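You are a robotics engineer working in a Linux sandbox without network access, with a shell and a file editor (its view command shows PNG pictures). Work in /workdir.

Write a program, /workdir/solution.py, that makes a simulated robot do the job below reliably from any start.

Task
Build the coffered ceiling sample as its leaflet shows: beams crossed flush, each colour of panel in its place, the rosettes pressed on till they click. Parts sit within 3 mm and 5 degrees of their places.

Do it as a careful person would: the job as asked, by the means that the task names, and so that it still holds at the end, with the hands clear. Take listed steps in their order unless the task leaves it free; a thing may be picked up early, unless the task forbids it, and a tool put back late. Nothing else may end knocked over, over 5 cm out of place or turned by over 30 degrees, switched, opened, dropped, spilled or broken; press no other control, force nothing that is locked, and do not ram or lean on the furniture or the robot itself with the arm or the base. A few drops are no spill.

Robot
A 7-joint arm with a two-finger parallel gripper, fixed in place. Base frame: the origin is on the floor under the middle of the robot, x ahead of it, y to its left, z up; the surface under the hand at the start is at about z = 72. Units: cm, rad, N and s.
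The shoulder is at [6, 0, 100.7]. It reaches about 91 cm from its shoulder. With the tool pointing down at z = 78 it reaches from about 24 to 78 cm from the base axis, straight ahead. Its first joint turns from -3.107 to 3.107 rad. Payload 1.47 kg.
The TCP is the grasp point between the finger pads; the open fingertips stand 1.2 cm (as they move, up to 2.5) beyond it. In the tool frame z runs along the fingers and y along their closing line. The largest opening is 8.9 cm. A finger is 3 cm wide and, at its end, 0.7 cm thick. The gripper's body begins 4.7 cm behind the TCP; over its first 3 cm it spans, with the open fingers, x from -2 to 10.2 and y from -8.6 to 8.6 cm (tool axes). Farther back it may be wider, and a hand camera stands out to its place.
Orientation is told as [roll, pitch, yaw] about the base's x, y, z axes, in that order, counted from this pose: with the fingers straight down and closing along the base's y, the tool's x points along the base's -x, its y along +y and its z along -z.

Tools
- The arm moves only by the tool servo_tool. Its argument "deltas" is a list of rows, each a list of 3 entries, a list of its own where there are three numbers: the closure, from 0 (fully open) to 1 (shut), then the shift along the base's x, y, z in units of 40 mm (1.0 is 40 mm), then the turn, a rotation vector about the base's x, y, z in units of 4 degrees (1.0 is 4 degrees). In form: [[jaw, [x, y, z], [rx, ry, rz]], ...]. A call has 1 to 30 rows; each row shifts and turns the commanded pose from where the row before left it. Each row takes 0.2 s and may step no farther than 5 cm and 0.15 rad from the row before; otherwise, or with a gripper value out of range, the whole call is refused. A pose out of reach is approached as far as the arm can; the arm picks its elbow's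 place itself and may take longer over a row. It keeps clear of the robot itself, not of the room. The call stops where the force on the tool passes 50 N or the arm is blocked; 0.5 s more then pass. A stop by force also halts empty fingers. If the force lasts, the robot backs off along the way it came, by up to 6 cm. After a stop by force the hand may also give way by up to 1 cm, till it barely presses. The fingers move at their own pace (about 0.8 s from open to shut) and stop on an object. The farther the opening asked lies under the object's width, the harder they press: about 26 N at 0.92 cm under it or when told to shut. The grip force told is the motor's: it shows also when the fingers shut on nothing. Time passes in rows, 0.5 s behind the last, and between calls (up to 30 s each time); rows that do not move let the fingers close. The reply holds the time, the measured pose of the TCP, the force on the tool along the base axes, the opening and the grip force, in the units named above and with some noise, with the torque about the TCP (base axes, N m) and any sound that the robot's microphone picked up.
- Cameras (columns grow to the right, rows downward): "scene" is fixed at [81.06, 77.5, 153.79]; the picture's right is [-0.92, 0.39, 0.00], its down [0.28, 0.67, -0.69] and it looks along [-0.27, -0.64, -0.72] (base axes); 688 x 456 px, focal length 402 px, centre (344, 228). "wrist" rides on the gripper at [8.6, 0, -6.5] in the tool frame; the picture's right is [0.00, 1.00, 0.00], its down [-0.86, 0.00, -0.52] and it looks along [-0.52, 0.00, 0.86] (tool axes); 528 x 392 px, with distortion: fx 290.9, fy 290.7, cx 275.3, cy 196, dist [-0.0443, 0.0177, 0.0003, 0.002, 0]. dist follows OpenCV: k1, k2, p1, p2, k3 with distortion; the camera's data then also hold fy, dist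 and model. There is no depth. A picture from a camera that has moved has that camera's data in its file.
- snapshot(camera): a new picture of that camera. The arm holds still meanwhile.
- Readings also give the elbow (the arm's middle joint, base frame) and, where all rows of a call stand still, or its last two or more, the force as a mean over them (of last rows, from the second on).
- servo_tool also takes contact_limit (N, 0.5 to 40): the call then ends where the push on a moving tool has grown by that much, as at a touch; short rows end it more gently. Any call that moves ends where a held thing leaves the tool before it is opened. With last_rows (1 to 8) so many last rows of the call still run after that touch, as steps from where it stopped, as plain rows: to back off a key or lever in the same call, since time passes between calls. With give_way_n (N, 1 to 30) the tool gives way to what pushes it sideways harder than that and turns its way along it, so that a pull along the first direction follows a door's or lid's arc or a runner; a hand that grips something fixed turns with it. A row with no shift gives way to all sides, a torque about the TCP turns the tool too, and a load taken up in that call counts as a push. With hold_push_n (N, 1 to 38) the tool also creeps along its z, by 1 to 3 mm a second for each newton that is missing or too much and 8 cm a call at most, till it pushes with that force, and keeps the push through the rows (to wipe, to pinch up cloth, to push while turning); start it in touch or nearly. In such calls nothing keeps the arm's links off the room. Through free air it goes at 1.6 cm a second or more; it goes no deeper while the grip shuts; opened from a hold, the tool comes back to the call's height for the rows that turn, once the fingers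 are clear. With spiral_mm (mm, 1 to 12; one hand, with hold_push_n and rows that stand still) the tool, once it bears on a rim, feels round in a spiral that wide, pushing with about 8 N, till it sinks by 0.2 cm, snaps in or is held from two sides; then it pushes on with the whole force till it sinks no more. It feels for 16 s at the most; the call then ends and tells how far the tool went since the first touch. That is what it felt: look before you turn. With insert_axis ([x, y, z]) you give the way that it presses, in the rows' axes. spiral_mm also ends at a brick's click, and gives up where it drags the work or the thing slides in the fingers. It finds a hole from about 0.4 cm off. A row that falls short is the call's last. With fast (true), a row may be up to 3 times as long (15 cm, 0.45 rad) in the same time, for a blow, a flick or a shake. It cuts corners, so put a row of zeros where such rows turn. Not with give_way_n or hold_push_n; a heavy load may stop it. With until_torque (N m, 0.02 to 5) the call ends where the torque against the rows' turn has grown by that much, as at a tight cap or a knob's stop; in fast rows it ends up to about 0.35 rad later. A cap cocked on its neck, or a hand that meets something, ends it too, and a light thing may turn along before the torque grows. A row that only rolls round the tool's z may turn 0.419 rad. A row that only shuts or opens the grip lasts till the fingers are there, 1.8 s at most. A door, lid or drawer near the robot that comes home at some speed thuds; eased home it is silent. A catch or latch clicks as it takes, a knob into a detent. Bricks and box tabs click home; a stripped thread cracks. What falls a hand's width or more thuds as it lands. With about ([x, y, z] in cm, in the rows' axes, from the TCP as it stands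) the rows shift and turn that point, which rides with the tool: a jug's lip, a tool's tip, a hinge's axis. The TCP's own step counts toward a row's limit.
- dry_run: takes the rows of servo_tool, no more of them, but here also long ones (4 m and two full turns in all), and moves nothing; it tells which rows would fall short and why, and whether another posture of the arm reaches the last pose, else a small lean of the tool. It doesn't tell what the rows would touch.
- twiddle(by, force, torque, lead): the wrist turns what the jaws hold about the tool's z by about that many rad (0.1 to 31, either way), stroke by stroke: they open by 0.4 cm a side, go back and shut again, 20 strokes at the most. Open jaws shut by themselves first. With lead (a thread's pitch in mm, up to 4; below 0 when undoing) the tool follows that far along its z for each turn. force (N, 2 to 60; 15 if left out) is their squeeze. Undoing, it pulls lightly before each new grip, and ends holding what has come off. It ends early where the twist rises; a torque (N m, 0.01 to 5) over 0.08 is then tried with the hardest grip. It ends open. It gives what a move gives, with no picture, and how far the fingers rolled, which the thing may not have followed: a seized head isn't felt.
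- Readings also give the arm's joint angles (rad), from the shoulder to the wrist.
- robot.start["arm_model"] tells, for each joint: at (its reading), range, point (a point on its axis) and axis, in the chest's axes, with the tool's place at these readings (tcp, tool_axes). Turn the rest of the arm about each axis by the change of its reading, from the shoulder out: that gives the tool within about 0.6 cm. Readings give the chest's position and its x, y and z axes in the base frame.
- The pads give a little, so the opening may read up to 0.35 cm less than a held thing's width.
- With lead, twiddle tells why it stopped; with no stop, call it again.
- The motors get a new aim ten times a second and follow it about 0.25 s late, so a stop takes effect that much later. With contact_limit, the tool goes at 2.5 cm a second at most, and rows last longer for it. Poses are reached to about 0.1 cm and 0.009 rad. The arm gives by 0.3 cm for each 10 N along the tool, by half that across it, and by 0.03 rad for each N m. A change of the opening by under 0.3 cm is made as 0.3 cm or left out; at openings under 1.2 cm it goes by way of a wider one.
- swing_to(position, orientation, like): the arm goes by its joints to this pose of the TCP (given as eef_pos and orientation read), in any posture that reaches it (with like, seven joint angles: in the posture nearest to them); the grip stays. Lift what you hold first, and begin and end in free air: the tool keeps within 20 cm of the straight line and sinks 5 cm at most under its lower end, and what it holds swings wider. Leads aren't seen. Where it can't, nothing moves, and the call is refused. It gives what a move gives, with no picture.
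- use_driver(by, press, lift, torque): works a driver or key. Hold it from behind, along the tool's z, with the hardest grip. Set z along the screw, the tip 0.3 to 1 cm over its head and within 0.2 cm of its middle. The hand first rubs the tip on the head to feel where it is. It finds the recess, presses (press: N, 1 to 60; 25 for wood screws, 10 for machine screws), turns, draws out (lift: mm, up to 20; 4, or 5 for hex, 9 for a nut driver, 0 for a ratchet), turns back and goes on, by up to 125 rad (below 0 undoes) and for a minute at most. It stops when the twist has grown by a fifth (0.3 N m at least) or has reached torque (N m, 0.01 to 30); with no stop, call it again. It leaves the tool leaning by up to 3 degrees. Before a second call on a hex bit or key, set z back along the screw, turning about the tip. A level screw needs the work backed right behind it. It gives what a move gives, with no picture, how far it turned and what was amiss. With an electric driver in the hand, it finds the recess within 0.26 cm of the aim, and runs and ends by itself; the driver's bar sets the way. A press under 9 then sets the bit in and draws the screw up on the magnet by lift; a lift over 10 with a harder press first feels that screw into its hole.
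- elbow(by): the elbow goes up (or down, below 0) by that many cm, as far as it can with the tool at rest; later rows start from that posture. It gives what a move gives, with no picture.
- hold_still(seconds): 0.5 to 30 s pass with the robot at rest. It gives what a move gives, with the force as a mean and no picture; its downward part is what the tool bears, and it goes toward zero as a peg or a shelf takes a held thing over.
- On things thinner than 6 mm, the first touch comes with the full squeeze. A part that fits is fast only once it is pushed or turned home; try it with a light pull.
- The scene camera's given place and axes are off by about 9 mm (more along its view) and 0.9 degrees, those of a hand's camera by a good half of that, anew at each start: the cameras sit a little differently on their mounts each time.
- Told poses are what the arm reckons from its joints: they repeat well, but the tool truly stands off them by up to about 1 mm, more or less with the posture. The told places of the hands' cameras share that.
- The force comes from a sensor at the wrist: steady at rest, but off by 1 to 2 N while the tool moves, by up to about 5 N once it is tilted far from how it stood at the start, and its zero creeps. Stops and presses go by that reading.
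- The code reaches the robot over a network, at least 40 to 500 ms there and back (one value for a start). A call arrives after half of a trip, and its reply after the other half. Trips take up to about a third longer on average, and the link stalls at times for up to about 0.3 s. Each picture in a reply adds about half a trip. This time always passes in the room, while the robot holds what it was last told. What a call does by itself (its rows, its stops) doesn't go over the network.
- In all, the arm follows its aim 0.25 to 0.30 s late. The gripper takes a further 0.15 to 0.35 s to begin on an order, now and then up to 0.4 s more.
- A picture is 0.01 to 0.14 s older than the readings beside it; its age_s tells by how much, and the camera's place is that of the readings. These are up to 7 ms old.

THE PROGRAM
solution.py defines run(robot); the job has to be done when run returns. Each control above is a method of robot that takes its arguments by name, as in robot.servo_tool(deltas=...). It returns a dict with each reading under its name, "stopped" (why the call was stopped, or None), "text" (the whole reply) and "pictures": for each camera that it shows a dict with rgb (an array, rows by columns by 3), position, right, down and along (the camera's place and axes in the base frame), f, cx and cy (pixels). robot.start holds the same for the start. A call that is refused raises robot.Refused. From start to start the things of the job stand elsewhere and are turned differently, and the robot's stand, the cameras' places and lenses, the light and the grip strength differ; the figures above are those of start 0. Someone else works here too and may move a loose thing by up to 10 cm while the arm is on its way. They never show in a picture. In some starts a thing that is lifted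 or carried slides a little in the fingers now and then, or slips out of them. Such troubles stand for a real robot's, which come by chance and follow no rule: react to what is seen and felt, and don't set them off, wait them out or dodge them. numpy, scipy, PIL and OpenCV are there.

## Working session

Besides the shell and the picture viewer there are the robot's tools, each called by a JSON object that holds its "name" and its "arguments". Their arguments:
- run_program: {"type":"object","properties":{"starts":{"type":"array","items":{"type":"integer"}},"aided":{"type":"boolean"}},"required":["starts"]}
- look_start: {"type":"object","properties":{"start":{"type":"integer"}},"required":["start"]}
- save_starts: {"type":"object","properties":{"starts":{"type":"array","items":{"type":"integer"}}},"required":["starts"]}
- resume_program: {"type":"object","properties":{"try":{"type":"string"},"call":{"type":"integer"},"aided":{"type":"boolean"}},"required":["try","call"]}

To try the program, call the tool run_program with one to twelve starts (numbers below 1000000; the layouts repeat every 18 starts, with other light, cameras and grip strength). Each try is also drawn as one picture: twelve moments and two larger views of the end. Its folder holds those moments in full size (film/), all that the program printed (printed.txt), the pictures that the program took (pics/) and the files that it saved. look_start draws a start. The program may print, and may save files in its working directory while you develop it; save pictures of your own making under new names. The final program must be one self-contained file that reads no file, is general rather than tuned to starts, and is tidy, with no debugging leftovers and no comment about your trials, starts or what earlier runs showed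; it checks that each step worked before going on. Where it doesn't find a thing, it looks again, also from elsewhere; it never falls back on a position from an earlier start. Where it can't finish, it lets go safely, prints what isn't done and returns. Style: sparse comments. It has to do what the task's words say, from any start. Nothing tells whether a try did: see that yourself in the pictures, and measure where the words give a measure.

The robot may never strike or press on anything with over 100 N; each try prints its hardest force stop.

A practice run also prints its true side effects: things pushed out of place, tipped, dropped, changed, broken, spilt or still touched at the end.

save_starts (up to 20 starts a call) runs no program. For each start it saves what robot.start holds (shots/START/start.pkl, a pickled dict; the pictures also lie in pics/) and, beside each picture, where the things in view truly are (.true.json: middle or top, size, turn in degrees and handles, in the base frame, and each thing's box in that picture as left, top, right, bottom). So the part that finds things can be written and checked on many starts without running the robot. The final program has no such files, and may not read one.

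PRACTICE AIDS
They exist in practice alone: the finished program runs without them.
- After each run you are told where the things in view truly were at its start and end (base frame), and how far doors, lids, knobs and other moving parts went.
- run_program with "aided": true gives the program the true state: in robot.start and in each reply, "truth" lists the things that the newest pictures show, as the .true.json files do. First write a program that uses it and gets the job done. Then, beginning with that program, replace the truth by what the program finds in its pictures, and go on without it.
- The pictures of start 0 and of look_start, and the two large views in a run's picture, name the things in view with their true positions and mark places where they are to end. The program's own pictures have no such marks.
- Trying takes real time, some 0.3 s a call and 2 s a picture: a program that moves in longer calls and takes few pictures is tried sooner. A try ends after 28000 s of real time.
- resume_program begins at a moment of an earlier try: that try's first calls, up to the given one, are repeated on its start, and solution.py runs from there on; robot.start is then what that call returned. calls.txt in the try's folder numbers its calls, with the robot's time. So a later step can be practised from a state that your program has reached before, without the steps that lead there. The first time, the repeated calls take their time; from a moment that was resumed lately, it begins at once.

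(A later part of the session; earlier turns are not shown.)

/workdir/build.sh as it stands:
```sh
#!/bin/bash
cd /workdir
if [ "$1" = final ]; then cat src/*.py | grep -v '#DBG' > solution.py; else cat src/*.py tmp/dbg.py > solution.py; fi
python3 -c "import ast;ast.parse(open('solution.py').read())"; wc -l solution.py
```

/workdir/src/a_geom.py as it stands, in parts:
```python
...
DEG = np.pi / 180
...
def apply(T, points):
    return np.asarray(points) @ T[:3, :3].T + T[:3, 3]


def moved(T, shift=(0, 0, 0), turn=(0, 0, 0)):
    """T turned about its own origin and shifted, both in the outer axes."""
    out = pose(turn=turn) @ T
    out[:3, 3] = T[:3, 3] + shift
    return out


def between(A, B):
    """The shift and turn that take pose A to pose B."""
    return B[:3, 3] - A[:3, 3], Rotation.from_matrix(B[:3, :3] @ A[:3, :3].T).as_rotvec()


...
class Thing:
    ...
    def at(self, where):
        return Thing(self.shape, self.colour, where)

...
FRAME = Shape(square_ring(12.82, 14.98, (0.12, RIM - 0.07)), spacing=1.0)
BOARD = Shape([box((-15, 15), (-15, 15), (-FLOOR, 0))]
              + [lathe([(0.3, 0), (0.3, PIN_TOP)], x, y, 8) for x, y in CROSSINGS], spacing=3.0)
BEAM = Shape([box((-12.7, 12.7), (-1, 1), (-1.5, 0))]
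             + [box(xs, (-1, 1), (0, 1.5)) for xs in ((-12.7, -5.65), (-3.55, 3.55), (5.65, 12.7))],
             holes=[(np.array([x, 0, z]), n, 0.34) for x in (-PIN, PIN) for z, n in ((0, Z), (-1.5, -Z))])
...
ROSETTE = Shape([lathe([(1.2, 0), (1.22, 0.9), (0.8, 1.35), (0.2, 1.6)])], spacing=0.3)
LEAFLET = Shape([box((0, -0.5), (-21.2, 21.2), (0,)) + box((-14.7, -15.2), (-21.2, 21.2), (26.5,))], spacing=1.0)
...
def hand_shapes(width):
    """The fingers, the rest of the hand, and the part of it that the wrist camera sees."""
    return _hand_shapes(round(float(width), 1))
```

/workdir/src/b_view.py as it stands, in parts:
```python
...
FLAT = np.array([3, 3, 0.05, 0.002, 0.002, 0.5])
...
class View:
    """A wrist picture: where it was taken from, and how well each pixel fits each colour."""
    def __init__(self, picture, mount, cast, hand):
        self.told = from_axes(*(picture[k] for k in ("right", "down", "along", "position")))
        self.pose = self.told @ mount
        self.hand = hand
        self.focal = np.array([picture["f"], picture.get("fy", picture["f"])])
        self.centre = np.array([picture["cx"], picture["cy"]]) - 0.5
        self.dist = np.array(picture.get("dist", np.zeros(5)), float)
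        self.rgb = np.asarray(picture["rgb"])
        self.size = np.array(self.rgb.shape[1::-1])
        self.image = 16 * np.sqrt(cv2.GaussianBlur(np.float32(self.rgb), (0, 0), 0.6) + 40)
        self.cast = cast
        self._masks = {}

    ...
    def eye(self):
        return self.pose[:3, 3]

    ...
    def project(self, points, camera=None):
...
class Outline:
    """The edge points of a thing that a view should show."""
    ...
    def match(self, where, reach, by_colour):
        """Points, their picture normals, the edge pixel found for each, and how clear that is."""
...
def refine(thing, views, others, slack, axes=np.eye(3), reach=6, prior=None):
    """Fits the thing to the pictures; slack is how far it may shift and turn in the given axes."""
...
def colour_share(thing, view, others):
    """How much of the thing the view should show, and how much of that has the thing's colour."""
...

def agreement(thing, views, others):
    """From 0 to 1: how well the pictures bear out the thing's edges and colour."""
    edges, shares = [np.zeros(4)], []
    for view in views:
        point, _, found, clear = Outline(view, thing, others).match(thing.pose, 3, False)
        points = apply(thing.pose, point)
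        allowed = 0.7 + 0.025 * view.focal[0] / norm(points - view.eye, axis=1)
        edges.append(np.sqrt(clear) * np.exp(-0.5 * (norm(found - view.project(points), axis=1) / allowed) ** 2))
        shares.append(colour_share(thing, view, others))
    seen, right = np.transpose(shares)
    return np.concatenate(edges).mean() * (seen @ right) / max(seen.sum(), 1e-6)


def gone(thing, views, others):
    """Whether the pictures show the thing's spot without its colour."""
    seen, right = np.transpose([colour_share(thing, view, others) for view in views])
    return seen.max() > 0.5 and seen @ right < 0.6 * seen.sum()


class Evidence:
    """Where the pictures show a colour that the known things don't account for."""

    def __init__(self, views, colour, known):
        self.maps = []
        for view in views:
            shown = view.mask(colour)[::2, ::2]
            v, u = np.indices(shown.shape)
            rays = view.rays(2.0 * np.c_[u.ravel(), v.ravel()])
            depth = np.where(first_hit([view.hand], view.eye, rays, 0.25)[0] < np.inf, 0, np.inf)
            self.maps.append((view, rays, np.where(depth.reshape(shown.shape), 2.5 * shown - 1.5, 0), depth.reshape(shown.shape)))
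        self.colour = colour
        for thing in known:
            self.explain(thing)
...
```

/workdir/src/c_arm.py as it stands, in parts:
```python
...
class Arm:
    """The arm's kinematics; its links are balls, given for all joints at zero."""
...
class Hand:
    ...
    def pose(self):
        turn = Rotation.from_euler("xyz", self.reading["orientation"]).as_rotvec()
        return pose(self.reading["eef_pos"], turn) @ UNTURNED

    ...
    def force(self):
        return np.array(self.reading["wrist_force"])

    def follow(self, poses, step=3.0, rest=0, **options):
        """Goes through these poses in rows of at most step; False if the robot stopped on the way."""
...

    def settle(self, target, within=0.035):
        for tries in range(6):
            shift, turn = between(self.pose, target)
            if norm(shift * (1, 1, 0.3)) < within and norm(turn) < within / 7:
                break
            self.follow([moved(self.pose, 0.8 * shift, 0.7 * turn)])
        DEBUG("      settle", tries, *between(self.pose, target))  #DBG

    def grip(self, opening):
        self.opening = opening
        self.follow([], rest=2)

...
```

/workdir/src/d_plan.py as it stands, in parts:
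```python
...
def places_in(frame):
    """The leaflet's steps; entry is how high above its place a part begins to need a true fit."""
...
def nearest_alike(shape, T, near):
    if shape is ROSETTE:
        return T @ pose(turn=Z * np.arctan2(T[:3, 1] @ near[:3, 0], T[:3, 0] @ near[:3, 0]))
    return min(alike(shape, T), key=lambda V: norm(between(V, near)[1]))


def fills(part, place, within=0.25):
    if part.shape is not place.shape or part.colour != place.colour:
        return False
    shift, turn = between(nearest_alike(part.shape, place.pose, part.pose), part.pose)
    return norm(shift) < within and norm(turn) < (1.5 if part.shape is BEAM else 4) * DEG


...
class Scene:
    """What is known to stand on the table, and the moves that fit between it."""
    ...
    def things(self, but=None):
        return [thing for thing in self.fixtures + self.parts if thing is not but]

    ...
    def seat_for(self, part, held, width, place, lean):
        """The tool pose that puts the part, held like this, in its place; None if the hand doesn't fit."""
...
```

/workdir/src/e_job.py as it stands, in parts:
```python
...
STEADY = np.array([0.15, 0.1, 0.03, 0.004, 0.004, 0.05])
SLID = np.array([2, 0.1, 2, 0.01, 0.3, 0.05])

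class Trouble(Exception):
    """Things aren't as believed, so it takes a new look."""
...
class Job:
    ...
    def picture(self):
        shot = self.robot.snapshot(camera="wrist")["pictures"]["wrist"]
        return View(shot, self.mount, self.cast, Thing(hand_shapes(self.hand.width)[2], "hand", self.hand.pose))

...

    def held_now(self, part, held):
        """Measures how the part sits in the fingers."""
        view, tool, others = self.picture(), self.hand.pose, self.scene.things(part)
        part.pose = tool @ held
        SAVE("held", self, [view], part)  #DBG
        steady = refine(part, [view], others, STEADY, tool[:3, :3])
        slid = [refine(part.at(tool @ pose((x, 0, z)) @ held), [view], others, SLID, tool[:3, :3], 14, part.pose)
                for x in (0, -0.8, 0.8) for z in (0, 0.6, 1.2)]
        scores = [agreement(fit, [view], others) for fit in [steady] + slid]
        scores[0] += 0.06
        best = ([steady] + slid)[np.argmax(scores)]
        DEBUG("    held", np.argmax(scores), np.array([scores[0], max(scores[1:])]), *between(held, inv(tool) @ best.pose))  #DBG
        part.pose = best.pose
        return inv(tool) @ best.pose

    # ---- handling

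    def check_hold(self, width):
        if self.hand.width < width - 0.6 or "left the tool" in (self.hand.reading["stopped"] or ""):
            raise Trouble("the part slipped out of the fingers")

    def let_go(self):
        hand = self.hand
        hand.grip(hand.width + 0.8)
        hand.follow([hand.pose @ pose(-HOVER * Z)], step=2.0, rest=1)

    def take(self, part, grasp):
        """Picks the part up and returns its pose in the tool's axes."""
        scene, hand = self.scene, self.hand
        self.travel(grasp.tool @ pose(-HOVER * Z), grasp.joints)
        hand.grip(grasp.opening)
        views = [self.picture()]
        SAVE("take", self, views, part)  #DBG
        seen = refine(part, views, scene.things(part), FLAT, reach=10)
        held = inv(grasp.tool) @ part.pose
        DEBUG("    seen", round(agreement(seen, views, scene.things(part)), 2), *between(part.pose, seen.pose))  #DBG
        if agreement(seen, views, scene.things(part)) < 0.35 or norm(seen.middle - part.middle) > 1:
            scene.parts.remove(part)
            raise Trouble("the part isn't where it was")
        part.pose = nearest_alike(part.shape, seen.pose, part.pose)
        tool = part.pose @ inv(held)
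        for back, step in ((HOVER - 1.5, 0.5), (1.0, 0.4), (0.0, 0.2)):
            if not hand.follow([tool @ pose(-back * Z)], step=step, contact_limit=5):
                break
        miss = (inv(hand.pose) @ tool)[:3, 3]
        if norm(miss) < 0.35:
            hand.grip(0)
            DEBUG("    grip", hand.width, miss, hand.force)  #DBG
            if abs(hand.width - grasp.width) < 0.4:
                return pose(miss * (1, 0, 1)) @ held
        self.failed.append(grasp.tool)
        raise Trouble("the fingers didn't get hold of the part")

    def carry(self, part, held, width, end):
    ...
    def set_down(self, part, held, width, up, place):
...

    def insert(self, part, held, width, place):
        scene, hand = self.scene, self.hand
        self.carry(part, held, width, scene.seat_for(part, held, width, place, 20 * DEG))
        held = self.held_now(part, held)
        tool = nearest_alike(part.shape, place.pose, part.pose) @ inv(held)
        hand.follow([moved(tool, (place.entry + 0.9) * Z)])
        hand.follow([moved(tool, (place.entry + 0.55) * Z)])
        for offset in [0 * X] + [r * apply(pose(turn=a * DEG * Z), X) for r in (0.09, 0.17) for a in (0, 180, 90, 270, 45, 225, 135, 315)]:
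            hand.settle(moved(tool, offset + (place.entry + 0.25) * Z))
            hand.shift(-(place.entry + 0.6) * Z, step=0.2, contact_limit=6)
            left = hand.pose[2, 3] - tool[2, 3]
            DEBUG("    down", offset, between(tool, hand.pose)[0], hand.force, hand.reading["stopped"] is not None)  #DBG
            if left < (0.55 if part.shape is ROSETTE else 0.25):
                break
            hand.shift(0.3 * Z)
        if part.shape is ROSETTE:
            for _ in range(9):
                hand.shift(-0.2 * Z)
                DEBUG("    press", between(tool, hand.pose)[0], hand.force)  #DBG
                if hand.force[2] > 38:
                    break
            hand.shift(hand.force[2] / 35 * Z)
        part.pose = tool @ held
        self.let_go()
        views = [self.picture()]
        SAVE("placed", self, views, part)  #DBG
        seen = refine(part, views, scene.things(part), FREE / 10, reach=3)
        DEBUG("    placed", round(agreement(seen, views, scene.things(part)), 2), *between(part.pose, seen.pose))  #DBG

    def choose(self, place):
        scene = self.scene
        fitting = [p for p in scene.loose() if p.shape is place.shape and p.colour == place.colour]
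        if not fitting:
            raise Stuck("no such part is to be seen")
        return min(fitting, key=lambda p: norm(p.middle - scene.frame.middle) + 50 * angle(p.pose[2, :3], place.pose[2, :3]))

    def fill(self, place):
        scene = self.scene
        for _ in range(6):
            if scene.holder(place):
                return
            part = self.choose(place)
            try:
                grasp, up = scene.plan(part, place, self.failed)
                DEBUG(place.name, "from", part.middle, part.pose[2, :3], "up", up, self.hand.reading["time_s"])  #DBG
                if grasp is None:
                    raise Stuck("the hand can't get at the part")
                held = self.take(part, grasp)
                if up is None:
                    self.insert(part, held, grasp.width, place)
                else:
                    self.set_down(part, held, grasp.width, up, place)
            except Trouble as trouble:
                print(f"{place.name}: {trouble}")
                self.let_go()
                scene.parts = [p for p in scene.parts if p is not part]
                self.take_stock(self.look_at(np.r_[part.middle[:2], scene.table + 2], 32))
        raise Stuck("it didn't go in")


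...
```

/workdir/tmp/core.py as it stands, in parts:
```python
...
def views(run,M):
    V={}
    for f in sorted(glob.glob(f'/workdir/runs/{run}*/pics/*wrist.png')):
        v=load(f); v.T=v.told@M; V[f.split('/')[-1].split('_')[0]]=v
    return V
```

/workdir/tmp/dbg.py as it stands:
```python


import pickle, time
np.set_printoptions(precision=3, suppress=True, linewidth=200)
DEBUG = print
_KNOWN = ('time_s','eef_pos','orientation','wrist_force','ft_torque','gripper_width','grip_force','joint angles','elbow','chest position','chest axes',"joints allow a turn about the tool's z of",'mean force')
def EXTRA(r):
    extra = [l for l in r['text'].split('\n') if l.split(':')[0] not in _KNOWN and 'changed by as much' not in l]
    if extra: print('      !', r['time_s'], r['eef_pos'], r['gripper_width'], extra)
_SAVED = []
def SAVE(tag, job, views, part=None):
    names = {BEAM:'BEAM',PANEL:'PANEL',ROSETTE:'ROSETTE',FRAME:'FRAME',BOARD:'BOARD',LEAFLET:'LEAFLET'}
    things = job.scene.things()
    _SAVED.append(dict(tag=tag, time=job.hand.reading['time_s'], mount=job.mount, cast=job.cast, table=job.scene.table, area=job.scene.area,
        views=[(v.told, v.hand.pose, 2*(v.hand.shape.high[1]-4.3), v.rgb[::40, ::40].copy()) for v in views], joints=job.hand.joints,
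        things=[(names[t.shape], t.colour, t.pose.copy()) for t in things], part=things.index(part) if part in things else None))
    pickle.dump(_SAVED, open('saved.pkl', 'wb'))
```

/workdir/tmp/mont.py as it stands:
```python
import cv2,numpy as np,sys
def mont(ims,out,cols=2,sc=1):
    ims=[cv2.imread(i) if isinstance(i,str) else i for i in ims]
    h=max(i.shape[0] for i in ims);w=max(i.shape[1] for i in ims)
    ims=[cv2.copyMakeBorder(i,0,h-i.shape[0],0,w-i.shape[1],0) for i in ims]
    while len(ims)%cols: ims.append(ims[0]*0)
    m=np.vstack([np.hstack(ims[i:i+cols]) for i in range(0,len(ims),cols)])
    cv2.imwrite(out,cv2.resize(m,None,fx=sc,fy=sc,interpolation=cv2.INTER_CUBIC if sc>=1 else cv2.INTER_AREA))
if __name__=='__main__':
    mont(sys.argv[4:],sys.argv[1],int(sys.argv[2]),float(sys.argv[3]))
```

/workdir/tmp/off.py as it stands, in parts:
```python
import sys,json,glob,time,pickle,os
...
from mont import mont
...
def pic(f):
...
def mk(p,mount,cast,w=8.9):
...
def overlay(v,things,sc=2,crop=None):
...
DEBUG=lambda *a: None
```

```bash
cd /workdir && sed -i "s/'mean force')/'mean force','stops so far')/" tmp/dbg.py; grep -v "\['stops so far[^']*'\]" runs/007_start0/printed.txt | cut -c1-200 | head -70; wc -l src/*
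```

```text
frame [57.935  5.039 74.036] [ 0.003 -0.003  0.001] mount [-0.075 -0.288  0.276] [-0.005 -0.005 -0.003] [-0.037  0.014]
lower beam (+5, +0) from [55.052 24.637 73.556] [ 0.    -0.001  1.   ] up None 50.5
    seen 0.92 [ 0.033  0.003 -0.023] [-0. -0.  0.]
    grip 1.99 [ 0.044  0.032 -0.008] [0.1 0.2 0.2]
    held 0 [0.792 0.739] [ 0.056 -0.037 -0.009] [ 0.001 -0.004 -0.001]
      settle 5 [-0.007  0.077  0.017] [ 0.002  0.002 -0.002]
    down [0. 0. 0.] [ 0.047 -0.017 -0.007] [-0.1  0.   0.4] True
    placed 0.92 [ 0.028 -0.068 -0.045] [-0.004  0.006  0.002]
lower beam (-5, +0) from [59.083 30.855 73.56 ] [-0.  0.  1.] up None 102.3
    seen 0.92 [ 0.026  0.001 -0.018] [ 0.  0. -0.]
    grip 1.99 [ 0.028  0.017 -0.047] [ 0.  -0.1  0.7]
    held 0 [0.983 0.917] [ 0.079 -0.056  0.066] [-0.002 -0.    -0.   ]
      settle 2 [0.025 0.011 0.017] [-0.001  0.002 -0.001]
    down [0. 0. 0.] [ 0.035 -0.011 -0.007] [-1.   0.1  1.6] True
    placed 0.94 [ 0.027  0.026 -0.012] [-0.003  0.007  0.001]
upper beam (+0, -5) from [55.531 36.686 73.572] [ 0. -0. -1.] up None 135.4
    seen 0.65 [0.506 0.016 0.11 ] [0.    0.004 0.001]
    grip 1.99 [ 0.014  0.038 -0.058] [-0.2  0.   0.4]
    held 6 [0.423 0.516] [-1.559 -0.023  0.525] [-0.     0.009 -0.001]
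      settle 5 [-0.171 -0.025 -0.065] [ 0.003  0.006 -0.   ]
    down [0. 0. 0.] [-0.069  0.015 -0.765] [1.9 1.3 9.6] False
    placed 0.35 [-0.004  0.031  0.014] [-0.001  0.003 -0.011]
upper beam (+0, +5) from [56.683 40.919 73.559] [ 0.    -0.001 -1.   ] up None 172.7
    seen 0.85 [ 0.021  0.024 -0.009] [-0.    -0.001 -0.001]
    grip 1.99 [ 0.003 -0.002  0.075] [-0.5 -0.1  0.5]
    held 0 [0.922 0.865] [-0.038 -0.06  -0.048] [-0.     0.001 -0.   ]
      settle 4 [-0.008  0.01   0.052] [-0.001  0.002  0.002]
    down [0. 0. 0.] [ 0.058 -0.01  -0.042] [0.  0.2 0.2] True
    placed 0.91 [ 0.065 -0.016  0.031] [ 0.001 -0.001 -0.003]
gold panel (+0, +0) from [ 71.572 -16.026  73.823] [0. 0. 1.] up None 206.4
    seen 0.77 [-0.029 -0.022  0.021] [-0.    -0.001 -0.001]
    grip 1.6 [ 0.054  0.014 -0.025] [-0.4 -0.1  0.3]
    held 0 [0.921 0.863] [-0.007  0.03   0.012] [-0.001  0.    -0.003]
      ! 231.4 [58.39, 5.09, 82.1] 1.6 ['stops so far: 1, the hardest at 60 N', 'stopped in row 1: the force on the tool passed its limit at 60 N (the readings are from after the stop); the commanded p
      settle 5 [-0.529 -0.12  -1.056] [ 0.012  0.019 -0.   ]
    down [0. 0. 0.] [0.629 0.03  4.376] [-0.9 -0.5  4.9] True
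      ! 242.5 [58.58, 5.05, 82.11] 1.6 ['stops so far: 2, the hardest at 60 N', 'stopped in row 1: the force on the tool passed its limit at 60 N (the readings are from after the stop); the commanded 
      settle 5 [-0.619 -0.08  -1.086] [ 0.011  0.011 -0.002]
    down [0.09 0.   0.  ] [0.669 0.1   4.346] [-0.9 -0.1  2.8] True
      ! 251.4 [58.45, 5.07, 82.1] 1.6 ['stops so far: 3, the hardest at 60 N', 'stopped in row 1: the force on the tool passed its limit at 55 N (the readings are from after the stop); the commanded p
      settle 5 [-0.559 -0.08  -1.106] [ 0.015  0.018 -0.002]
    down [-0.09  0.    0.  ] [0.469 0.12  4.356] [-0.9  0.1  2.3] True
      ! 260.1 [58.45, 5.14, 82.09] 1.6 ['stops so far: 4, the hardest at 60 N', 'stopped in row 1: the force on the tool passed its limit at 58 N (the readings are from after the stop); the commanded 
      settle 5 [-0.569 -0.05  -1.116] [ 0.008  0.013 -0.001]
    down [0.   0.09 0.  ] [0.529 0.17  4.376] [-1.  -0.4  2.7] True
      ! 268.9 [58.46, 5.09, 82.1] 1.6 ['stops so far: 5, the hardest at 60 N', 'stopped in row 1: the force on the tool passed its limit at 58 N (the readings are from after the stop); the commanded p
      settle 5 [-0.579 -0.16  -1.116] [ 0.011  0.012 -0.006]
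    down [-0.   -0.09  0.  ] [0.559 0.07  4.376] [-0.8 -0.3  2. ] True
      ! 277.7 [58.51, 5.14, 82.08] 1.6 ['stops so far: 6, the hardest at 60 N', 'stopped in row 1: the force on the tool passed its limit at 59 N (the readings are from after the stop); the commanded 
      settle 5 [-0.595 -0.086 -1.086] [0.012 0.012 0.001]
    down [0.064 0.064 0.   ] [0.629 0.14  4.366] [-0.8 -0.4  2.5] True
      ! 286.5 [58.43, 5.01, 82.11] 1.6 ['stops so far: 7, the hardest at 60 N', 'stopped in row 1: the force on the tool passed its limit at 56 N (the readings are from after the stop); the commanded 
      settle 5 [-0.622 -0.133 -1.096] [ 0.012  0.012 -0.007]
    down [-0.064 -0.064  0.   ] [0.549 0.07  4.356] [-1.1  0.   2.6] True
      ! 295.5 [58.41, 5.1, 82.12] 1.6 ['stops so far: 8, the hardest at 60 N', 'stopped in row 1: the force on the tool passed its limit at 58 N (the readings are from after the stop); the commanded p
      settle 5 [-0.582 -0.056 -1.106] [ 0.01   0.013 -0.   ]
    down [-0.064  0.064  0.   ] [0.519 0.13  4.376] [-1.  -0.3  3. ] True
      ! 304.3 [58.52, 5.05, 82.12] 1.6 ['stops so far: 9, the hardest at 60 N', 'stopped in row 1: the force on the tool passed its limit at 59 N (the readings are from after the stop); the commanded 
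      settle 5 [-0.545 -0.123 -1.096] [ 0.015  0.012 -0.006]
    down [ 0.064 -0.064  0.   ] [0.569 0.05  4.356] [-1.  -0.6  2.7] True
      ! 313.2 [58.65, 5.07, 82.1] 1.6 ['stops so far: 10, the hardest at 60 N', 'stopped in row 1: the force on the tool passed its limit at 57 N (the readings are from after the stop); the commanded 
      settle 5 [-0.589 -0.05  -1.126] [ 0.011  0.011 -0.002]
    down [0.17 0.   0.  ] [0.729 0.06  4.386] [-1.3 -0.2  2.4] True
      ! 322.0 [58.32, 5.04, 82.11] 1.6 ['stops so far: 11, the hardest at 60 N', 'stopped in row 1: the force on the tool passed its limit at 56 N (the readings are from after the stop); the commanded
      settle 5 [-0.619 -0.13  -1.086] [ 0.015  0.013 -0.002]
    down [-0.17  0.    0.  ] [0.409 0.16  4.356] [-0.9  0.1  2.2] True
      ! 330.9 [58.45, 5.15, 82.09] 1.6 ['stops so far: 12, the hardest at 60 N', 'stopped in row 1: the force on the tool passed its limit at 58 N (the readings are from after the stop); the commanded
      settle 5 [-0.569 -0.03  -1.086] [0.017 0.013 0.001]
    down [0.   0.17 0.  ] [0.519 0.25  4.346] [-1.2  0.   3.2] True
      ! 340.1 [58.47, 4.92, 82.13] 1.6 ['stops so far: 13, the hardest at 60 N', 'stopped in row 1: the force on the tool passed its limit at 58 N (the readings are from after the stop); the commanded
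  223 src/a_geom.py
  332 src/b_view.py
  141 src/c_arm.py
  255 src/d_plan.py
  260 src/e_job.py
 1211 total
```

```bash
cd /workdir/tmp && cat >> off.py <<'E'
SAVE=lambda *a: None
_P={}
def load(run):
    d=glob.glob(f'/workdir/runs/{run}')[0]
    return [dict(r,dir=d) for r in pickle.load(open(d+'/saved.pkl','rb'))]
def restore(r):
    d=r['dir']
    if d not in _P: _P[d]=[(f,np.array(json.load(open(f))['position'])) for f in sorted(glob.glob(d+'/pics/*wrist.json'))]
    vs=[]
    for told,hp,w,thumb in r['views']:
        c=[pic(f.replace('.json','.png')) for f,p in _P[d] if norm(p-told[:3,3])<.05]
        p=min(c,key=lambda p:np.abs(p['rgb'][::40,::40].astype(int)-thumb).sum())
        vs.append(View(p,r['mount'],r['cast'],Thing(hand_shapes(w)[2],'hand',hp)))
    th=[Thing(globals()[k],c,T) for k,c,T in r['things']]
    part=None if r['part'] is None else th[r['part']]
    return vs,part,[t for t in th if t is not part]
def scene_of(r,th):
    sc=Scene(Arm(pickle.load(open('/workdir/shots/2/start.pkl','rb'))),r['table']); sc.fixtures=[t for t in th if t.shape in(FRAME,BOARD,LEAFLET)]; sc.frame=sc.fixtures[0]; sc.leaflet=sc.fixtures[2]
    sc.parts=[t for t in th if t not in sc.fixtures]; sc.places=places_in(sc.frame.pose); sc.area=r['area']; return sc
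E
cat > t7.py <<'E'
from off import *
R=load('007_start0'); print([(i,r['tag'],r['time']) for i,r in enumerate(R[:12])]); out=[]
for i in(7,8,9):
    vs,p,o=restore(R[i]); out.append(overlay(vs[0],[p]+o,1))
vs,p,o=restore(R[7]); sv=restore(R[0])[0]; out+=[overlay(sv[0],[p]+o,1),overlay(sv[1],[p]+o,1)]
vs,p,o=restore(R[2]); out.append(overlay(vs[0],[p]+o,1))
mont(out,'a.png',3)
E
python3 t7.py
```

```text
[(0, 'stock', 50.5), (1, 'take', 69.8), (2, 'held', 84.6), (3, 'placed', 102.3), (4, 'take', 107.5), (5, 'held', 121.7), (6, 'placed', 135.4), (7, 'take', 141.0), (8, 'held', 154.8), (9, 'placed', 172.7), (10, 'take', 178.3), (11, 'held', 191.6)]
```

View /workdir/tmp/a.png

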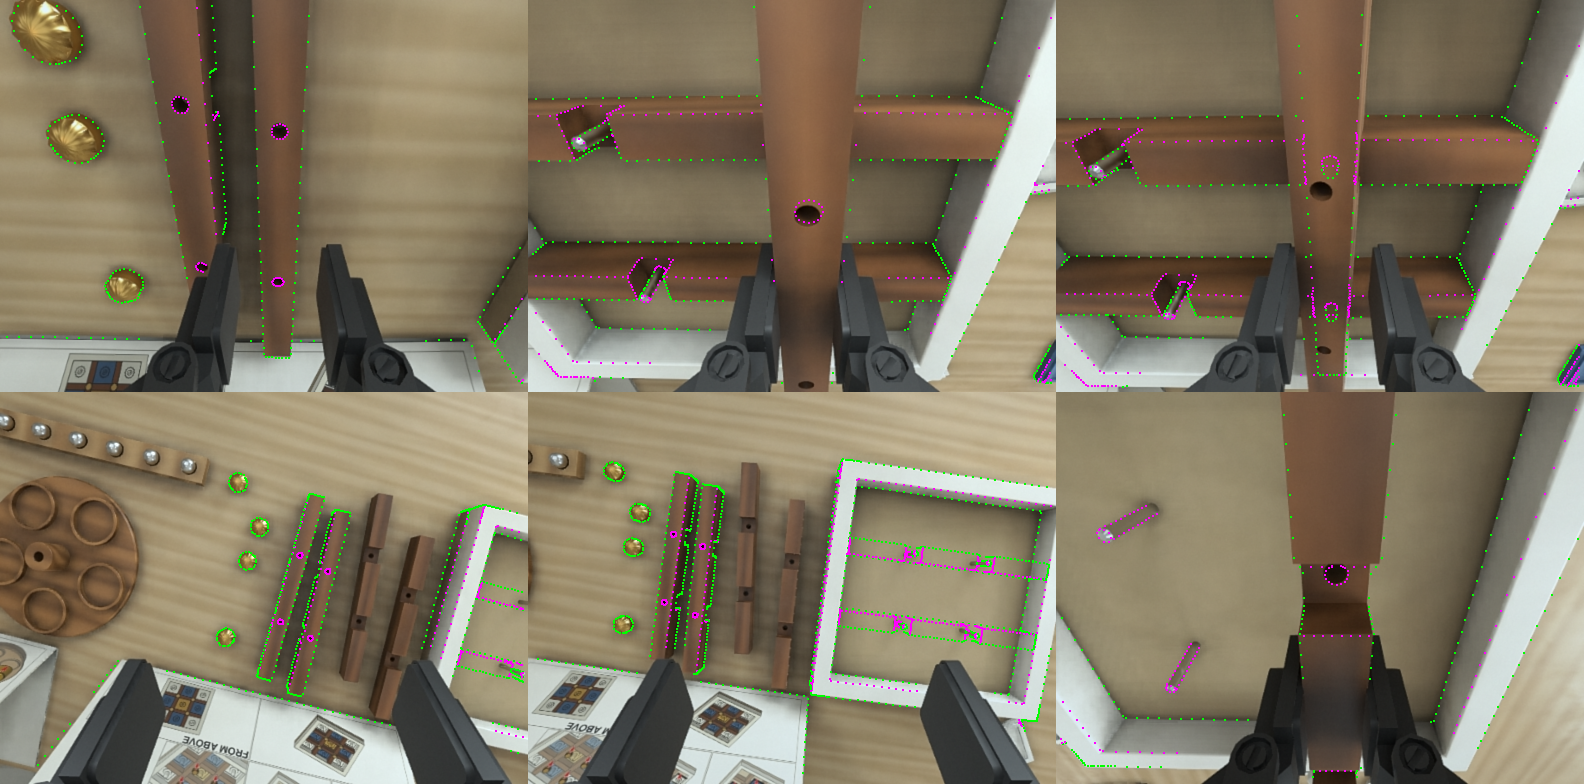

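```bash
cd /workdir && python3 - <<'E'
s=open('src/b_view.py').read()
a=s.index('def agreement'); b=s.index('def gone')
s=s[:a]+'''def agreement(thing, views, others):
    """From 0 to 1: how well the pictures bear out the thing's edges and colour."""
    marks, lengthwise, shares = [], [], []
    for view in views:
        outline = Outline(view, thing, others)
        point, _, found, clear = outline.match(thing.pose, 3, False)
        points = apply(thing.pose, point)
        allowed = 0.7 + 0.025 * view.focal[0] / norm(points - view.eye, axis=1)
        marks.append(np.sqrt(clear) * np.exp(-0.5 * (norm(found - view.project(points), axis=1) / allowed) ** 2))
        lengthwise.append(np.abs(outline.along[:, 0]) > 0.99)
        shares.append(colour_share(thing, view, others))
    marks, lengthwise = np.concatenate(marks), np.concatenate(lengthwise)
    groups = [marks[lengthwise], marks[~lengthwise]] if thing.shape is BEAM else [marks]
    seen, right = np.transpose(shares)
    return np.mean([g.sum() / (len(g) + 2) for g in groups]) * (seen @ right) / max(seen.sum(), 1e-6)


def best_fit(thing, views, others, slack, axes=np.eye(3), reaches=(2.5, 6, 12), starts=(), span=1.0):
    """The fit that the pictures bear out best, of several begun at and around the thing's pose, and its agreement."""
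    def rate(fit):
        return agreement(fit, views, others)

    fits = [refine(thing, views, others, slack, axes, reach) for reach in reaches]
    fits += [refine(thing.at(T), views, others, slack, axes, max(reaches), thing.pose) for T in starts]
    best = max(fits, key=rate)
    if thing.shape is BEAM and span:
        along = max((best.at(best.pose @ pose(x * X)) for x in np.arange(-span, span, 0.1)), key=rate)
        best = max(best, refine(along, views, others, slack, axes, 2.5), key=rate)
    return best, rate(best)


'''+s[b:]
open('src/b_view.py','w').write(s)

s=open('src/c_arm.py').read()
a=s.index('    def settle'); b=s.index('    def grip')
s=s[:a]+'''    def settle(self, target, within=0.035):
        """Works the play out of the joints until the tool is at the target; False if it touches something."""
        for tries in range(6):
            shift, turn = between(self.pose, target)
            if norm(shift * (1, 1, 0.3)) < within and norm(turn) < within / 7:
                break
            if not self.follow([moved(self.pose, 0.8 * shift, 0.7 * turn)], contact_limit=8):
                return False
        return True

'''+s[b:]
s=s.replace("for tries in range(6)","for _ in range(6)")
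open('src/c_arm.py','w').write(s)

s=open('src/e_job.py').read()
a=s.index('    def held_now'); b=s.index('    # ---- handling')
s=s[:a]+'''    def held_now(self, part, held):
        """Measures how the part sits in the fingers; None if the picture leaves it in doubt."""
        views, tool, others = [self.picture()], self.hand.pose, self.scene.things(part)
        part.pose = tool @ held
        SAVE("held", self, views, part)  #DBG
        fit, score = best_fit(part, views, others, STEADY, tool[:3, :3], (2.5, 6), span=0)
        starts = [tool @ pose((x, 0, z)) @ held for x in (0, -0.8, 0.8) for z in (0, 0.6, 1.2)]
        slid, slid_score = best_fit(part, views, others, SLID, tool[:3, :3], (6, 14), starts, 3.5)
        DEBUG("    held", np.array([score, slid_score]), *between(held, inv(tool) @ fit.pose), "|", *between(held, inv(tool) @ slid.pose), "SLID" * int(slid_score > score + 0.08))  #DBG
        if slid_score > score + 0.08:
            fit, score = slid, slid_score
        if score < 0.5:
            return None
        part.pose = fit.pose
        return inv(tool) @ fit.pose

'''+s[b:]
s=s.replace('''        seen = refine(part, views, scene.things(part), FLAT, reach=10)
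''','''        seen, score = best_fit(part, views, scene.things(part), FLAT)
''')
s=s.replace('''DEBUG("    seen", round(agreement(seen, views, scene.things(part)), 2)''','''DEBUG("    seen", round(score, 2)''')
s=s.replace("if agreement(seen, views, scene.things(part)) < 0.35 or","if score < 0.45 or")
a=s.index('    def insert'); b=s.index('    def choose')
s=s[:a]+'''    def lower(self, tool, place, offset):
        """Lowers the part towards its place until it bears; returns how high it stays."""
        hand = self.hand
        above = moved(tool, offset + (place.entry + 0.25) * Z)
        steps = [moved(above, rise * Z) for rise in (0.65, 0.3) if hand.pose[2, 3] > above[2, 3] + rise]
        if all(hand.follow([T], step=0.3, contact_limit=5) for T in steps) and hand.settle(above):
            hand.shift(-(place.entry + 0.6) * Z, step=0.2, contact_limit=6)
        DEBUG("    down", offset, between(tool, hand.pose)[0], hand.force, hand.reading["stopped"] is not None)  #DBG
        return hand.pose[2, 3] - tool[2, 3]

    def insert(self, part, held, width, place):
        scene, hand = self.scene, self.hand
        offsets = list(SEARCH)
        for _ in range(6):
            tool = scene.seat_for(part, held, width, place, 20 * DEG)
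            if tool is None or not offsets:
                break
            self.carry(part, held, width, tool)
            measured = self.held_now(part, held)
            if measured is None:
                break
            (shift, turn), held = between(held, measured), measured
            if norm(shift) > 0.4 or norm(turn) > 3 * DEG:
                offsets = list(SEARCH)
                continue
            tool = nearest_alike(part.shape, place.pose, part.pose) @ inv(held)
            for _ in range(1 if len(offsets) == len(SEARCH) else 4):
                left = self.lower(tool, place, tool[:3, :3] @ offsets.pop(0) * (1, 1, 0))
                self.check_hold(width)
                if left < (0.55 if part.shape is ROSETTE else 0.25):
                    return self.leave_in_place(part, tool, place)
                hand.shift(0.3 * Z)
        self.set_down(part, held, width, place.pose[2, :3], place)

    def leave_in_place(self, part, tool, place):
        scene, hand = self.scene, self.hand
        if part.shape is ROSETTE:
            for _ in range(9):
                hand.shift(-0.2 * Z)
                DEBUG("    press", between(tool, hand.pose)[0], hand.force)  #DBG
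                if hand.force[2] > 38:
                    break
            hand.shift(hand.force[2] / 35 * Z)
        part.pose = nearest_alike(part.shape, place.pose, part.pose)
        self.let_go()
        views = [self.picture()]
        SAVE("placed", self, views, part)  #DBG
        seen, score = best_fit(part, views, scene.things(part), SEATED, reaches=(2.5, 6), span=0)
        DEBUG("    placed", round(score, 2), *between(part.pose, seen.pose))  #DBG
        if score < 0.45 or not fills(seen, place):
            raise Trouble("the part doesn't sit in its place")

'''+s[b:]
s=s.replace('''SLID = np''','''SEATED = np.array([0.3, 0.3, 0.1, 0.01, 0.01, 0.05])
SEARCH = [0 * X] + [r * apply(pose(turn=(first + a) * DEG * Z), X)
                    for r, first in ((0.1, 0), (0.14, 45), (0.2, 0)) for a in (0, 180, 90, 270)]
SLID = np''')
open('src/e_job.py','w').write(s)
E
./build.sh; cd tmp; cat > t8.py <<'E'
from off import *
R=load(sys.argv[1])
for i,r in enumerate(R[:16]):
    if r['tag']=='take':
        vs,p,o=restore(r); t0=time.time(); f,s=best_fit(p,vs,o,FLAT); print(i,round(s,2),*between(p.pose,f.pose),round(time.time()-t0,2))
E
python3 t8.py 007_start0
```

```text
1275 solution.py
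1 0.92 [ 0.031  0.003 -0.026] [-0. -0.  0.] 0.18
4 0.92 [ 0.026  0.001 -0.019] [ 0.  0. -0.] 0.18
7 0.92 [ 0.035  0.02  -0.024] [ 0.    -0.002  0.   ] 0.16
10 0.87 [ 0.023  0.025 -0.006] [-0.    -0.001 -0.001] 0.16
13 0.79 [ 0.058 -0.027  0.079] [-0.001  0.     0.002] 0.08
```

{"name": "run_program", "arguments": {"starts": [0]}}

```text
start 0: the program crashed; ended at 1093 s after 670 calls; force stops 0; side effects: none; picture: runs/008_start0/film.png
truly, at the start (base frame, cm): 
truly, at the end (base frame, cm): ceiling beam middle [62.6, 5.0, 75.5], turned -90.0 degrees; ceiling beam middle [53.4, 5.0, 75.5], turned -90.0 degrees; ceiling beam middle [58.0, 0.4, 75.5], turned 180.0 degrees; ceiling beam middle [58.0, 9.6, 75.5], turned -180.0 degrees; coffer panel middle [58.1, 5.0, 75.8], turned 90.0 degrees; coffer panel middle [67.3, -4.1, 75.8], turned 90.0 degrees; coffer panel middle [48.8, 5.0, 75.8], turned 90.0 degrees; coffer panel middle [67.2, 14.2, 75.8], turned 90.0 degrees; coffer panel middle [58.0, 14.3, 75.8], turned 90.0 degrees; coffer panel middle [57.9, -4.1, 75.8], turned 90.0 degrees; coffer panel middle [48.7, 14.1, 75.8], turned -180.0 degrees; coffer panel middle [67.3, 5.0, 75.8], turned 90.0 degrees; coffer panel middle [48.8, -4.2, 75.8], turned -180.0 degrees; rosette middle [53.2, 9.7, 80.0], turned -11.0 degrees; rosette middle [53.4, 0.4, 77.8], turned 24.0 degrees; rosette middle [62.6, 0.4, 77.8], turned 20.0 degrees
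1.   ] 961.0
    seen 0.58 [-0.032  0.022 -0.001] [ 0.    -0.    -0.011]
    grip 2.4 [ 0.038 -0.005  0.028] [-0.3 -0.3  0.1]
rosette (-5, +5) from [58.016 40.046 72.875] [0.001 0.002 1.   ] up None 987.5
    seen 0.63 [0.003 0.097 0.006] [ 0.     0.    -1.317]
    grip 2.44 [0.075 0.012 0.042] [0.3 0.  0.7]
    held [0.594 0.722] [-0.057 -0.1    0.003] [-0.     0.     0.005] | [-0.001 -0.097 -0.23 ] [-0.    -0.142 -0.004] SLID
rosette (-5, +5): there is no room to set the part down
      swing off [ 0.201  0.098 -0.     1.945 -0.     1.012  0.   ] [ 0.314  0.099 -0.119  1.944  0.014  1.012 -0.009]
   seed gold False [38.323 31.    76.988] 2 0.0
   seed gold True [33.85  79.896 72.398] 74 0.0
   seed gold False [38.334 30.802 77.314] 113 0.0
   seed gold False [38.349 51.211 76.324] 110 0.0
   seed gold False [35.793 76.572 76.069] 65 0.0
   seed gold False [37.351 73.73  78.927] 41 0.0
   seed gold False [33.972 79.224 73.091] 13 0.0
   seed gold False [37.209 75.825 77.074] 3 0.0
   seed gold False [38.932 71.708 81.002] 2 0.0
   seed gold True [34.698 79.635 72.814] 76 0.0
   seed gold False [38.349 30.792 77.329] 115 0.0
   seed gold False [38.507 51.283 76.214] 109 0.0
   seed gold False [36.727 74.785 78.023] 74 0.0
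   seed gold False [38.365 72.046 81.056] 33 0.0
   seed gold False [34.748 79.559 72.899] 19 0.0
   seed gold False [39.859 49.966 78.729] 5 0.0
   seed gold False [52.2    9.717 80.159] 4 0.0
      swing off [ 0.036  0.02  -0.001  2.073 -0.034  0.421  0.05 ] [ 0.201  0.019 -0.166  2.075 -0.026  0.417  0.044]
   seed gold True [34.093 79.538 72.8  ] 71 0.0
   seed gold False [38.521 50.89  76.543] 115 0.0
   seed gold False [38.278 31.127 77.055] 68 0.0
   seed gold False [34.631 77.618 74.518] 67 0.0
   seed gold False [37.609 73.362 79.345] 42 0.0
   seed gold False [33.643 79.215 73.04 ] 27 0.0
   seed gold False [36.8   74.944 77.605] 19 0.0
   seed gold False [52.398 10.264 80.192] 1 0.0
rosette (-5, +5) from [52.972  9.636 77.819] [-0.125  0.374 -0.919] up None 1092.9
Traceback (most recent call last):
  File "solution.py", line 1257, in run
    job.fill(place)
    ~~~~~~~~^^^^^^^
  File "solution.py", line 1239, in fill
    raise Stuck("the hand can't get at the part")
<run_path>.Stuck: the hand can't get at the part
```

```bash
cd /workdir && f=runs/008_start0/printed.txt; sed '/^rosette/,$d' $f | grep -E "down|SLID|:" | cut -c1-200; sed -n '/^rosette/,$p' $f | grep -v seed | cut -c1-200 | head -56; cd tmp; cat > t7.py <<'E'
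from off import *
R=load(sys.argv[1]); out=[]
for i,r in enumerate(R):
    if r['part'] is not None and r['things'][r['part']][0]=='ROSETTE':
        vs,p,o=restore(r); out.append(overlay(vs[0],[p]+o,2.5,60)); print(i,r['tag'],end='; ')
mont(out,'a.png',6)
E
python3 t7.py 008_start0
```

```text
    down [0. 0. 0.] [0.047 0.066 0.01 ] [-0.1  0.1 -0.2] True
    down [0. 0. 0.] [ 0.042 -0.033 -0.005] [-0.2 -0.1  0.2] True
    down [0. 0. 0.] [-0.008  0.048  0.013] [-0.4 -0.3  0.5] True
    down [0. 0. 0.] [0.051 0.018 1.523] [-0.6 -0.1  0.7] True
    down [0.1 0.  0. ] [0.127 0.002 2.864] [-0.1 -0.1 -0.6] True
    down [-0.1 -0.  -0. ] [-0.023  0.012  2.854] [-0.2  0.  -0.4] True
    down [ 0.  -0.1 -0. ] [ 0.037 -0.138  2.834] [-0.7  0.1  0.6] True
    down [-0.   0.1  0. ] [0.067 0.102 2.754] [-0.3 -0.6  0. ] True
    held [0.366 0.879] [-0.013 -0.024  0.018] [-0.    -0.001  0.009] | [ 0.047 -0.01  -0.11 ] [ 0.    -0.066  0.001] SLID
    down [0. 0. 0.] [0.053 0.017 1.499] [-0.1 -0.1  0.5] True
    down [0.1 0.  0. ] [ 0.146 -0.043  3.022] [-0.8  0.   0.9] True
    down [-0.1 -0.  -0. ] [-0.024  0.007  1.552] [-0.1 -0.4  0.6] True
    down [ 0.  -0.1 -0. ] [-0.004 -0.073  1.482] [-0.3  0.3 -0.7] True
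    down [-0.   0.1  0. ] [0.076 0.067 2.212] [-1.1 -0.6  0.6] True
    down [ 0.099 -0.099  0.   ] [ 0.125 -0.119  3.041] [-0.6 -0.1  1.1] True
    down [-0.099  0.099 -0.   ] [-0.015  0.131  3.031] [-0.3  0.1  0.5] True
    down [-0.099 -0.099 -0.   ] [-0.055 -0.039  2.351] [ 0.2  0.  -0.4] True
    down [0.099 0.099 0.   ] [0.095 0.011 2.461] [-0.3 -0.3 -0.1] True
    held [0.308 0.861] [-0.012 -0.066  0.009] [-0.    -0.001  0.011] | [ 0.032 -0.055 -0.042] [-0.    -0.067  0.001] SLID
    down [0. 0. 0.] [ 0.026 -0.027  1.519] [-0.2 -0.3 -0.3] True
    down [0.1 0.  0. ] [0.089 0.032 2.421] [-0.6  0.   0.1] True
    down [-0.1 -0.  -0. ] [-0.071 -0.018  0.001] [0.8 0.1 1.1] True
    down [0. 0. 0.] [ 0.047 -0.009  0.034] [-0.2 -0.1  0.7] True
    down [0. 0. 0.] [0.087 0.011 0.01 ] [-0.5 -0.1  0.5] True
    down [0. 0. 0.] [ 0.057 -0.03  -0.022] [-1.3 -0.5  4.9] False
    down [0. 0. 0.] [ 0.095 -0.015  0.128] [-0.3  0.   0.9] True
    down [0. 0. 0.] [-0.003  0.04   0.062] [0.  0.3 0.3] True
    down [0. 0. 0.] [ 0.07  -0.009 -0.01 ] [-0.3 -0.2  0.9] True
    down [0. 0. 0.] [ 0.057 -0.041  0.106] [-0.2 -0.1  0.7] True
    down [0. 0. 0.] [0.1   0.029 0.011] [-1.   0.1  4.9] False
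      ! 719.3 [43.46, -25.05, 78.83] 0.0 ['stopped in row 6: the held thing left the tool; the commanded pose is now the measured one']
white panel (-9, -9): the part slipped out of the fingers
    down [0. 0. 0.] [0.06  0.022 0.069] [0.6 0.  0.5] True
rosette (-5, -5) from [63.962 47.033 72.887] [ 0. -0.  1.] up [0.003 0.002 1.   ] 768.6
    seen 0.71 [-0.002  0.013  0.008] [ 0.    -0.    -0.306]
    grip 2.44 [ 0.02   0.009 -0.083] [0.1 0.1 0.4]
rosette (-5, -5) from [58.023 36.029 72.913] [0.006 0.002 1.   ] up None 793.8
    seen 0.65 [-0.024  0.064  0.001] [0.    0.    0.009]
    grip 2.4 [-0.014  0.009  0.018] [0.2 0.2 0.3]
    held [0.592 0.608] [-0.012 -0.014  0.002] [-0.     0.    -0.004] | [ 0.033 -0.054 -0.012] [-0.     0.038 -0.002] 
    down [0. 0. 0.] [0.041 0.023 0.229] [ 0.5 -0.4  0.9] True
    press [0.031 0.033 0.219] [ 0.4 -0.6  3.6]
    press [0.071 0.033 0.209] [-0.7 -0.7  7.3]
    press [0.121 0.013 0.159] [-2.7  0.2 11.1]
      ! 827.6 [53.45, 0.42, 79.74] 2.4 ['heard: snap']
    press [0.111 0.003 0.009] [-4.2 -0.6 12.1]
    press [ 0.141 -0.007 -0.071] [-4.6 -0.7 14.2]
    press [ 0.141  0.003 -0.161] [-3.7 -1.2 15.7]
    press [ 0.151  0.003 -0.201] [-4.5 -0.2 18. ]
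    press [ 0.161  0.003 -0.211] [-7.2 -0.2 23.1]
    press [ 0.161  0.003 -0.211] [-9.1 -0.4 27.5]
    placed 0.56 [0.097 0.031 0.152] [ 0.     0.001 -0.008]
rosette (+5, -5) from [58.946 47.531 72.894] [-0. -0.  1.] up None 837.7
    seen 0.64 [ 0.04   0.043 -0.003] [-0.    -0.    -0.375]
    grip 2.4 [ 0.075  0.075 -0.188] [ 0.3 -0.2  0.4]
rosette (+5, -5) from [56.069 42.092 72.971] [0.004 0.003 1.   ] up None 860.2
    seen 0.69 [-0.062  0.003  0.002] [ 0.    -0.    -0.313]
    grip 2.4 [ 0.013 -0.047  0.031] [0.  0.  0.7]
    held [0.565 0.638] [ 0.04  -0.068  0.005] [-0.     0.    -0.001] | [ 0.057 -0.063  0.075] [-0.002  0.096  0.004] 
    down [0. 0. 0.] [0.09  0.025 0.284] [2.7 0.7 1.7] True
    press [0.11  0.025 0.264] [2.8 0.8 3.1]
    press [ 0.12  -0.005  0.204] [0.7 0.7 6.2]
      ! 891.1 [62.63, 0.42, 79.9] 2.44 ['heard: snap']
    press [0.17  0.055 0.124] [-0.5  1.2  8.4]
    press [0.16  0.055 0.124] [-1.1  0.5 11.4]
    press [0.17  0.055 0.014] [-1.7  0.6 13.1]
    press [ 0.18   0.035 -0.116] [-1.6  1.3 14.6]
    press [ 0.19   0.055 -0.166] [-2.4  1.5 15.8]
    press [ 0.22   0.045 -0.256] [-4.2  1.7 18.7]
    press [ 0.22   0.045 -0.256] [-5.9  1.7 21.5]
    placed 0.52 [0.085 0.006 0.128] [0.    0.001 0.009]
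rosette (-5, +5) from [47.623 48.032 72.853] [0. 0. 1.] up None 902.6
    seen 0.64 [ 0.021 -0.008  0.016] [ 0.    -0.     0.004]
    grip 2.4 [ 0.035  0.081 -0.065] [0.1 0.  0.3]
    held [0.751 0.622] [ 0.123 -0.035 -0.008] [ 0.    -0.    -0.009] | [ 0.112 -0.032  0.078] [-0.003  0.048  0.059] 
    down [0. 0. 0.] [-0.071  0.003  0.288] [-0.5 -0.2  1.3] True
    press [-0.041  0.023  0.278] [ 0.2 -0.8  3.6]
    press [-0.041  0.023  0.278] [-2.  -1.3  7.7]
    press [-0.041  0.023  0.278] [-3.9 -1.7 11.9]
    press [-0.041  0.023  0.278] [-6.1 -2.1 16.2]
    press [-0.031  0.023  0.258] [-7.4 -2.4 19.8]
    press [ 0.099  0.023 -0.152] [-3.5 -1.9 15.5]
    press [ 0.109  0.023 -0.152] [-4.9 -1.7 19.4]
    press [ 0.109  0.023 -0.152] [-7.3 -2.2 23.4]
    press [ 0.109  0.023 -0.152] [-9.  -2.5 27.5]
    placed 0.5 [-0.718 -0.144  0.154] [-0.     0.     0.023]
rosette (-5, +5): the part doesn't sit in its place
rosette (-5, +5) from [69.214 51.372 72.867] [ 0. -0.  1.] up [0.003 0.002 1.   ] 961.0
    seen 0.58 [-0.032  0.022 -0.001] [ 0.    -0.    -0.011]
53 take; 54 take; 55 held; 56 placed; 57 take; 58 take; 59 held; 60 placed; 61 take; 62 held; 63 placed; 65 take; 66 take; 67 held; 
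```

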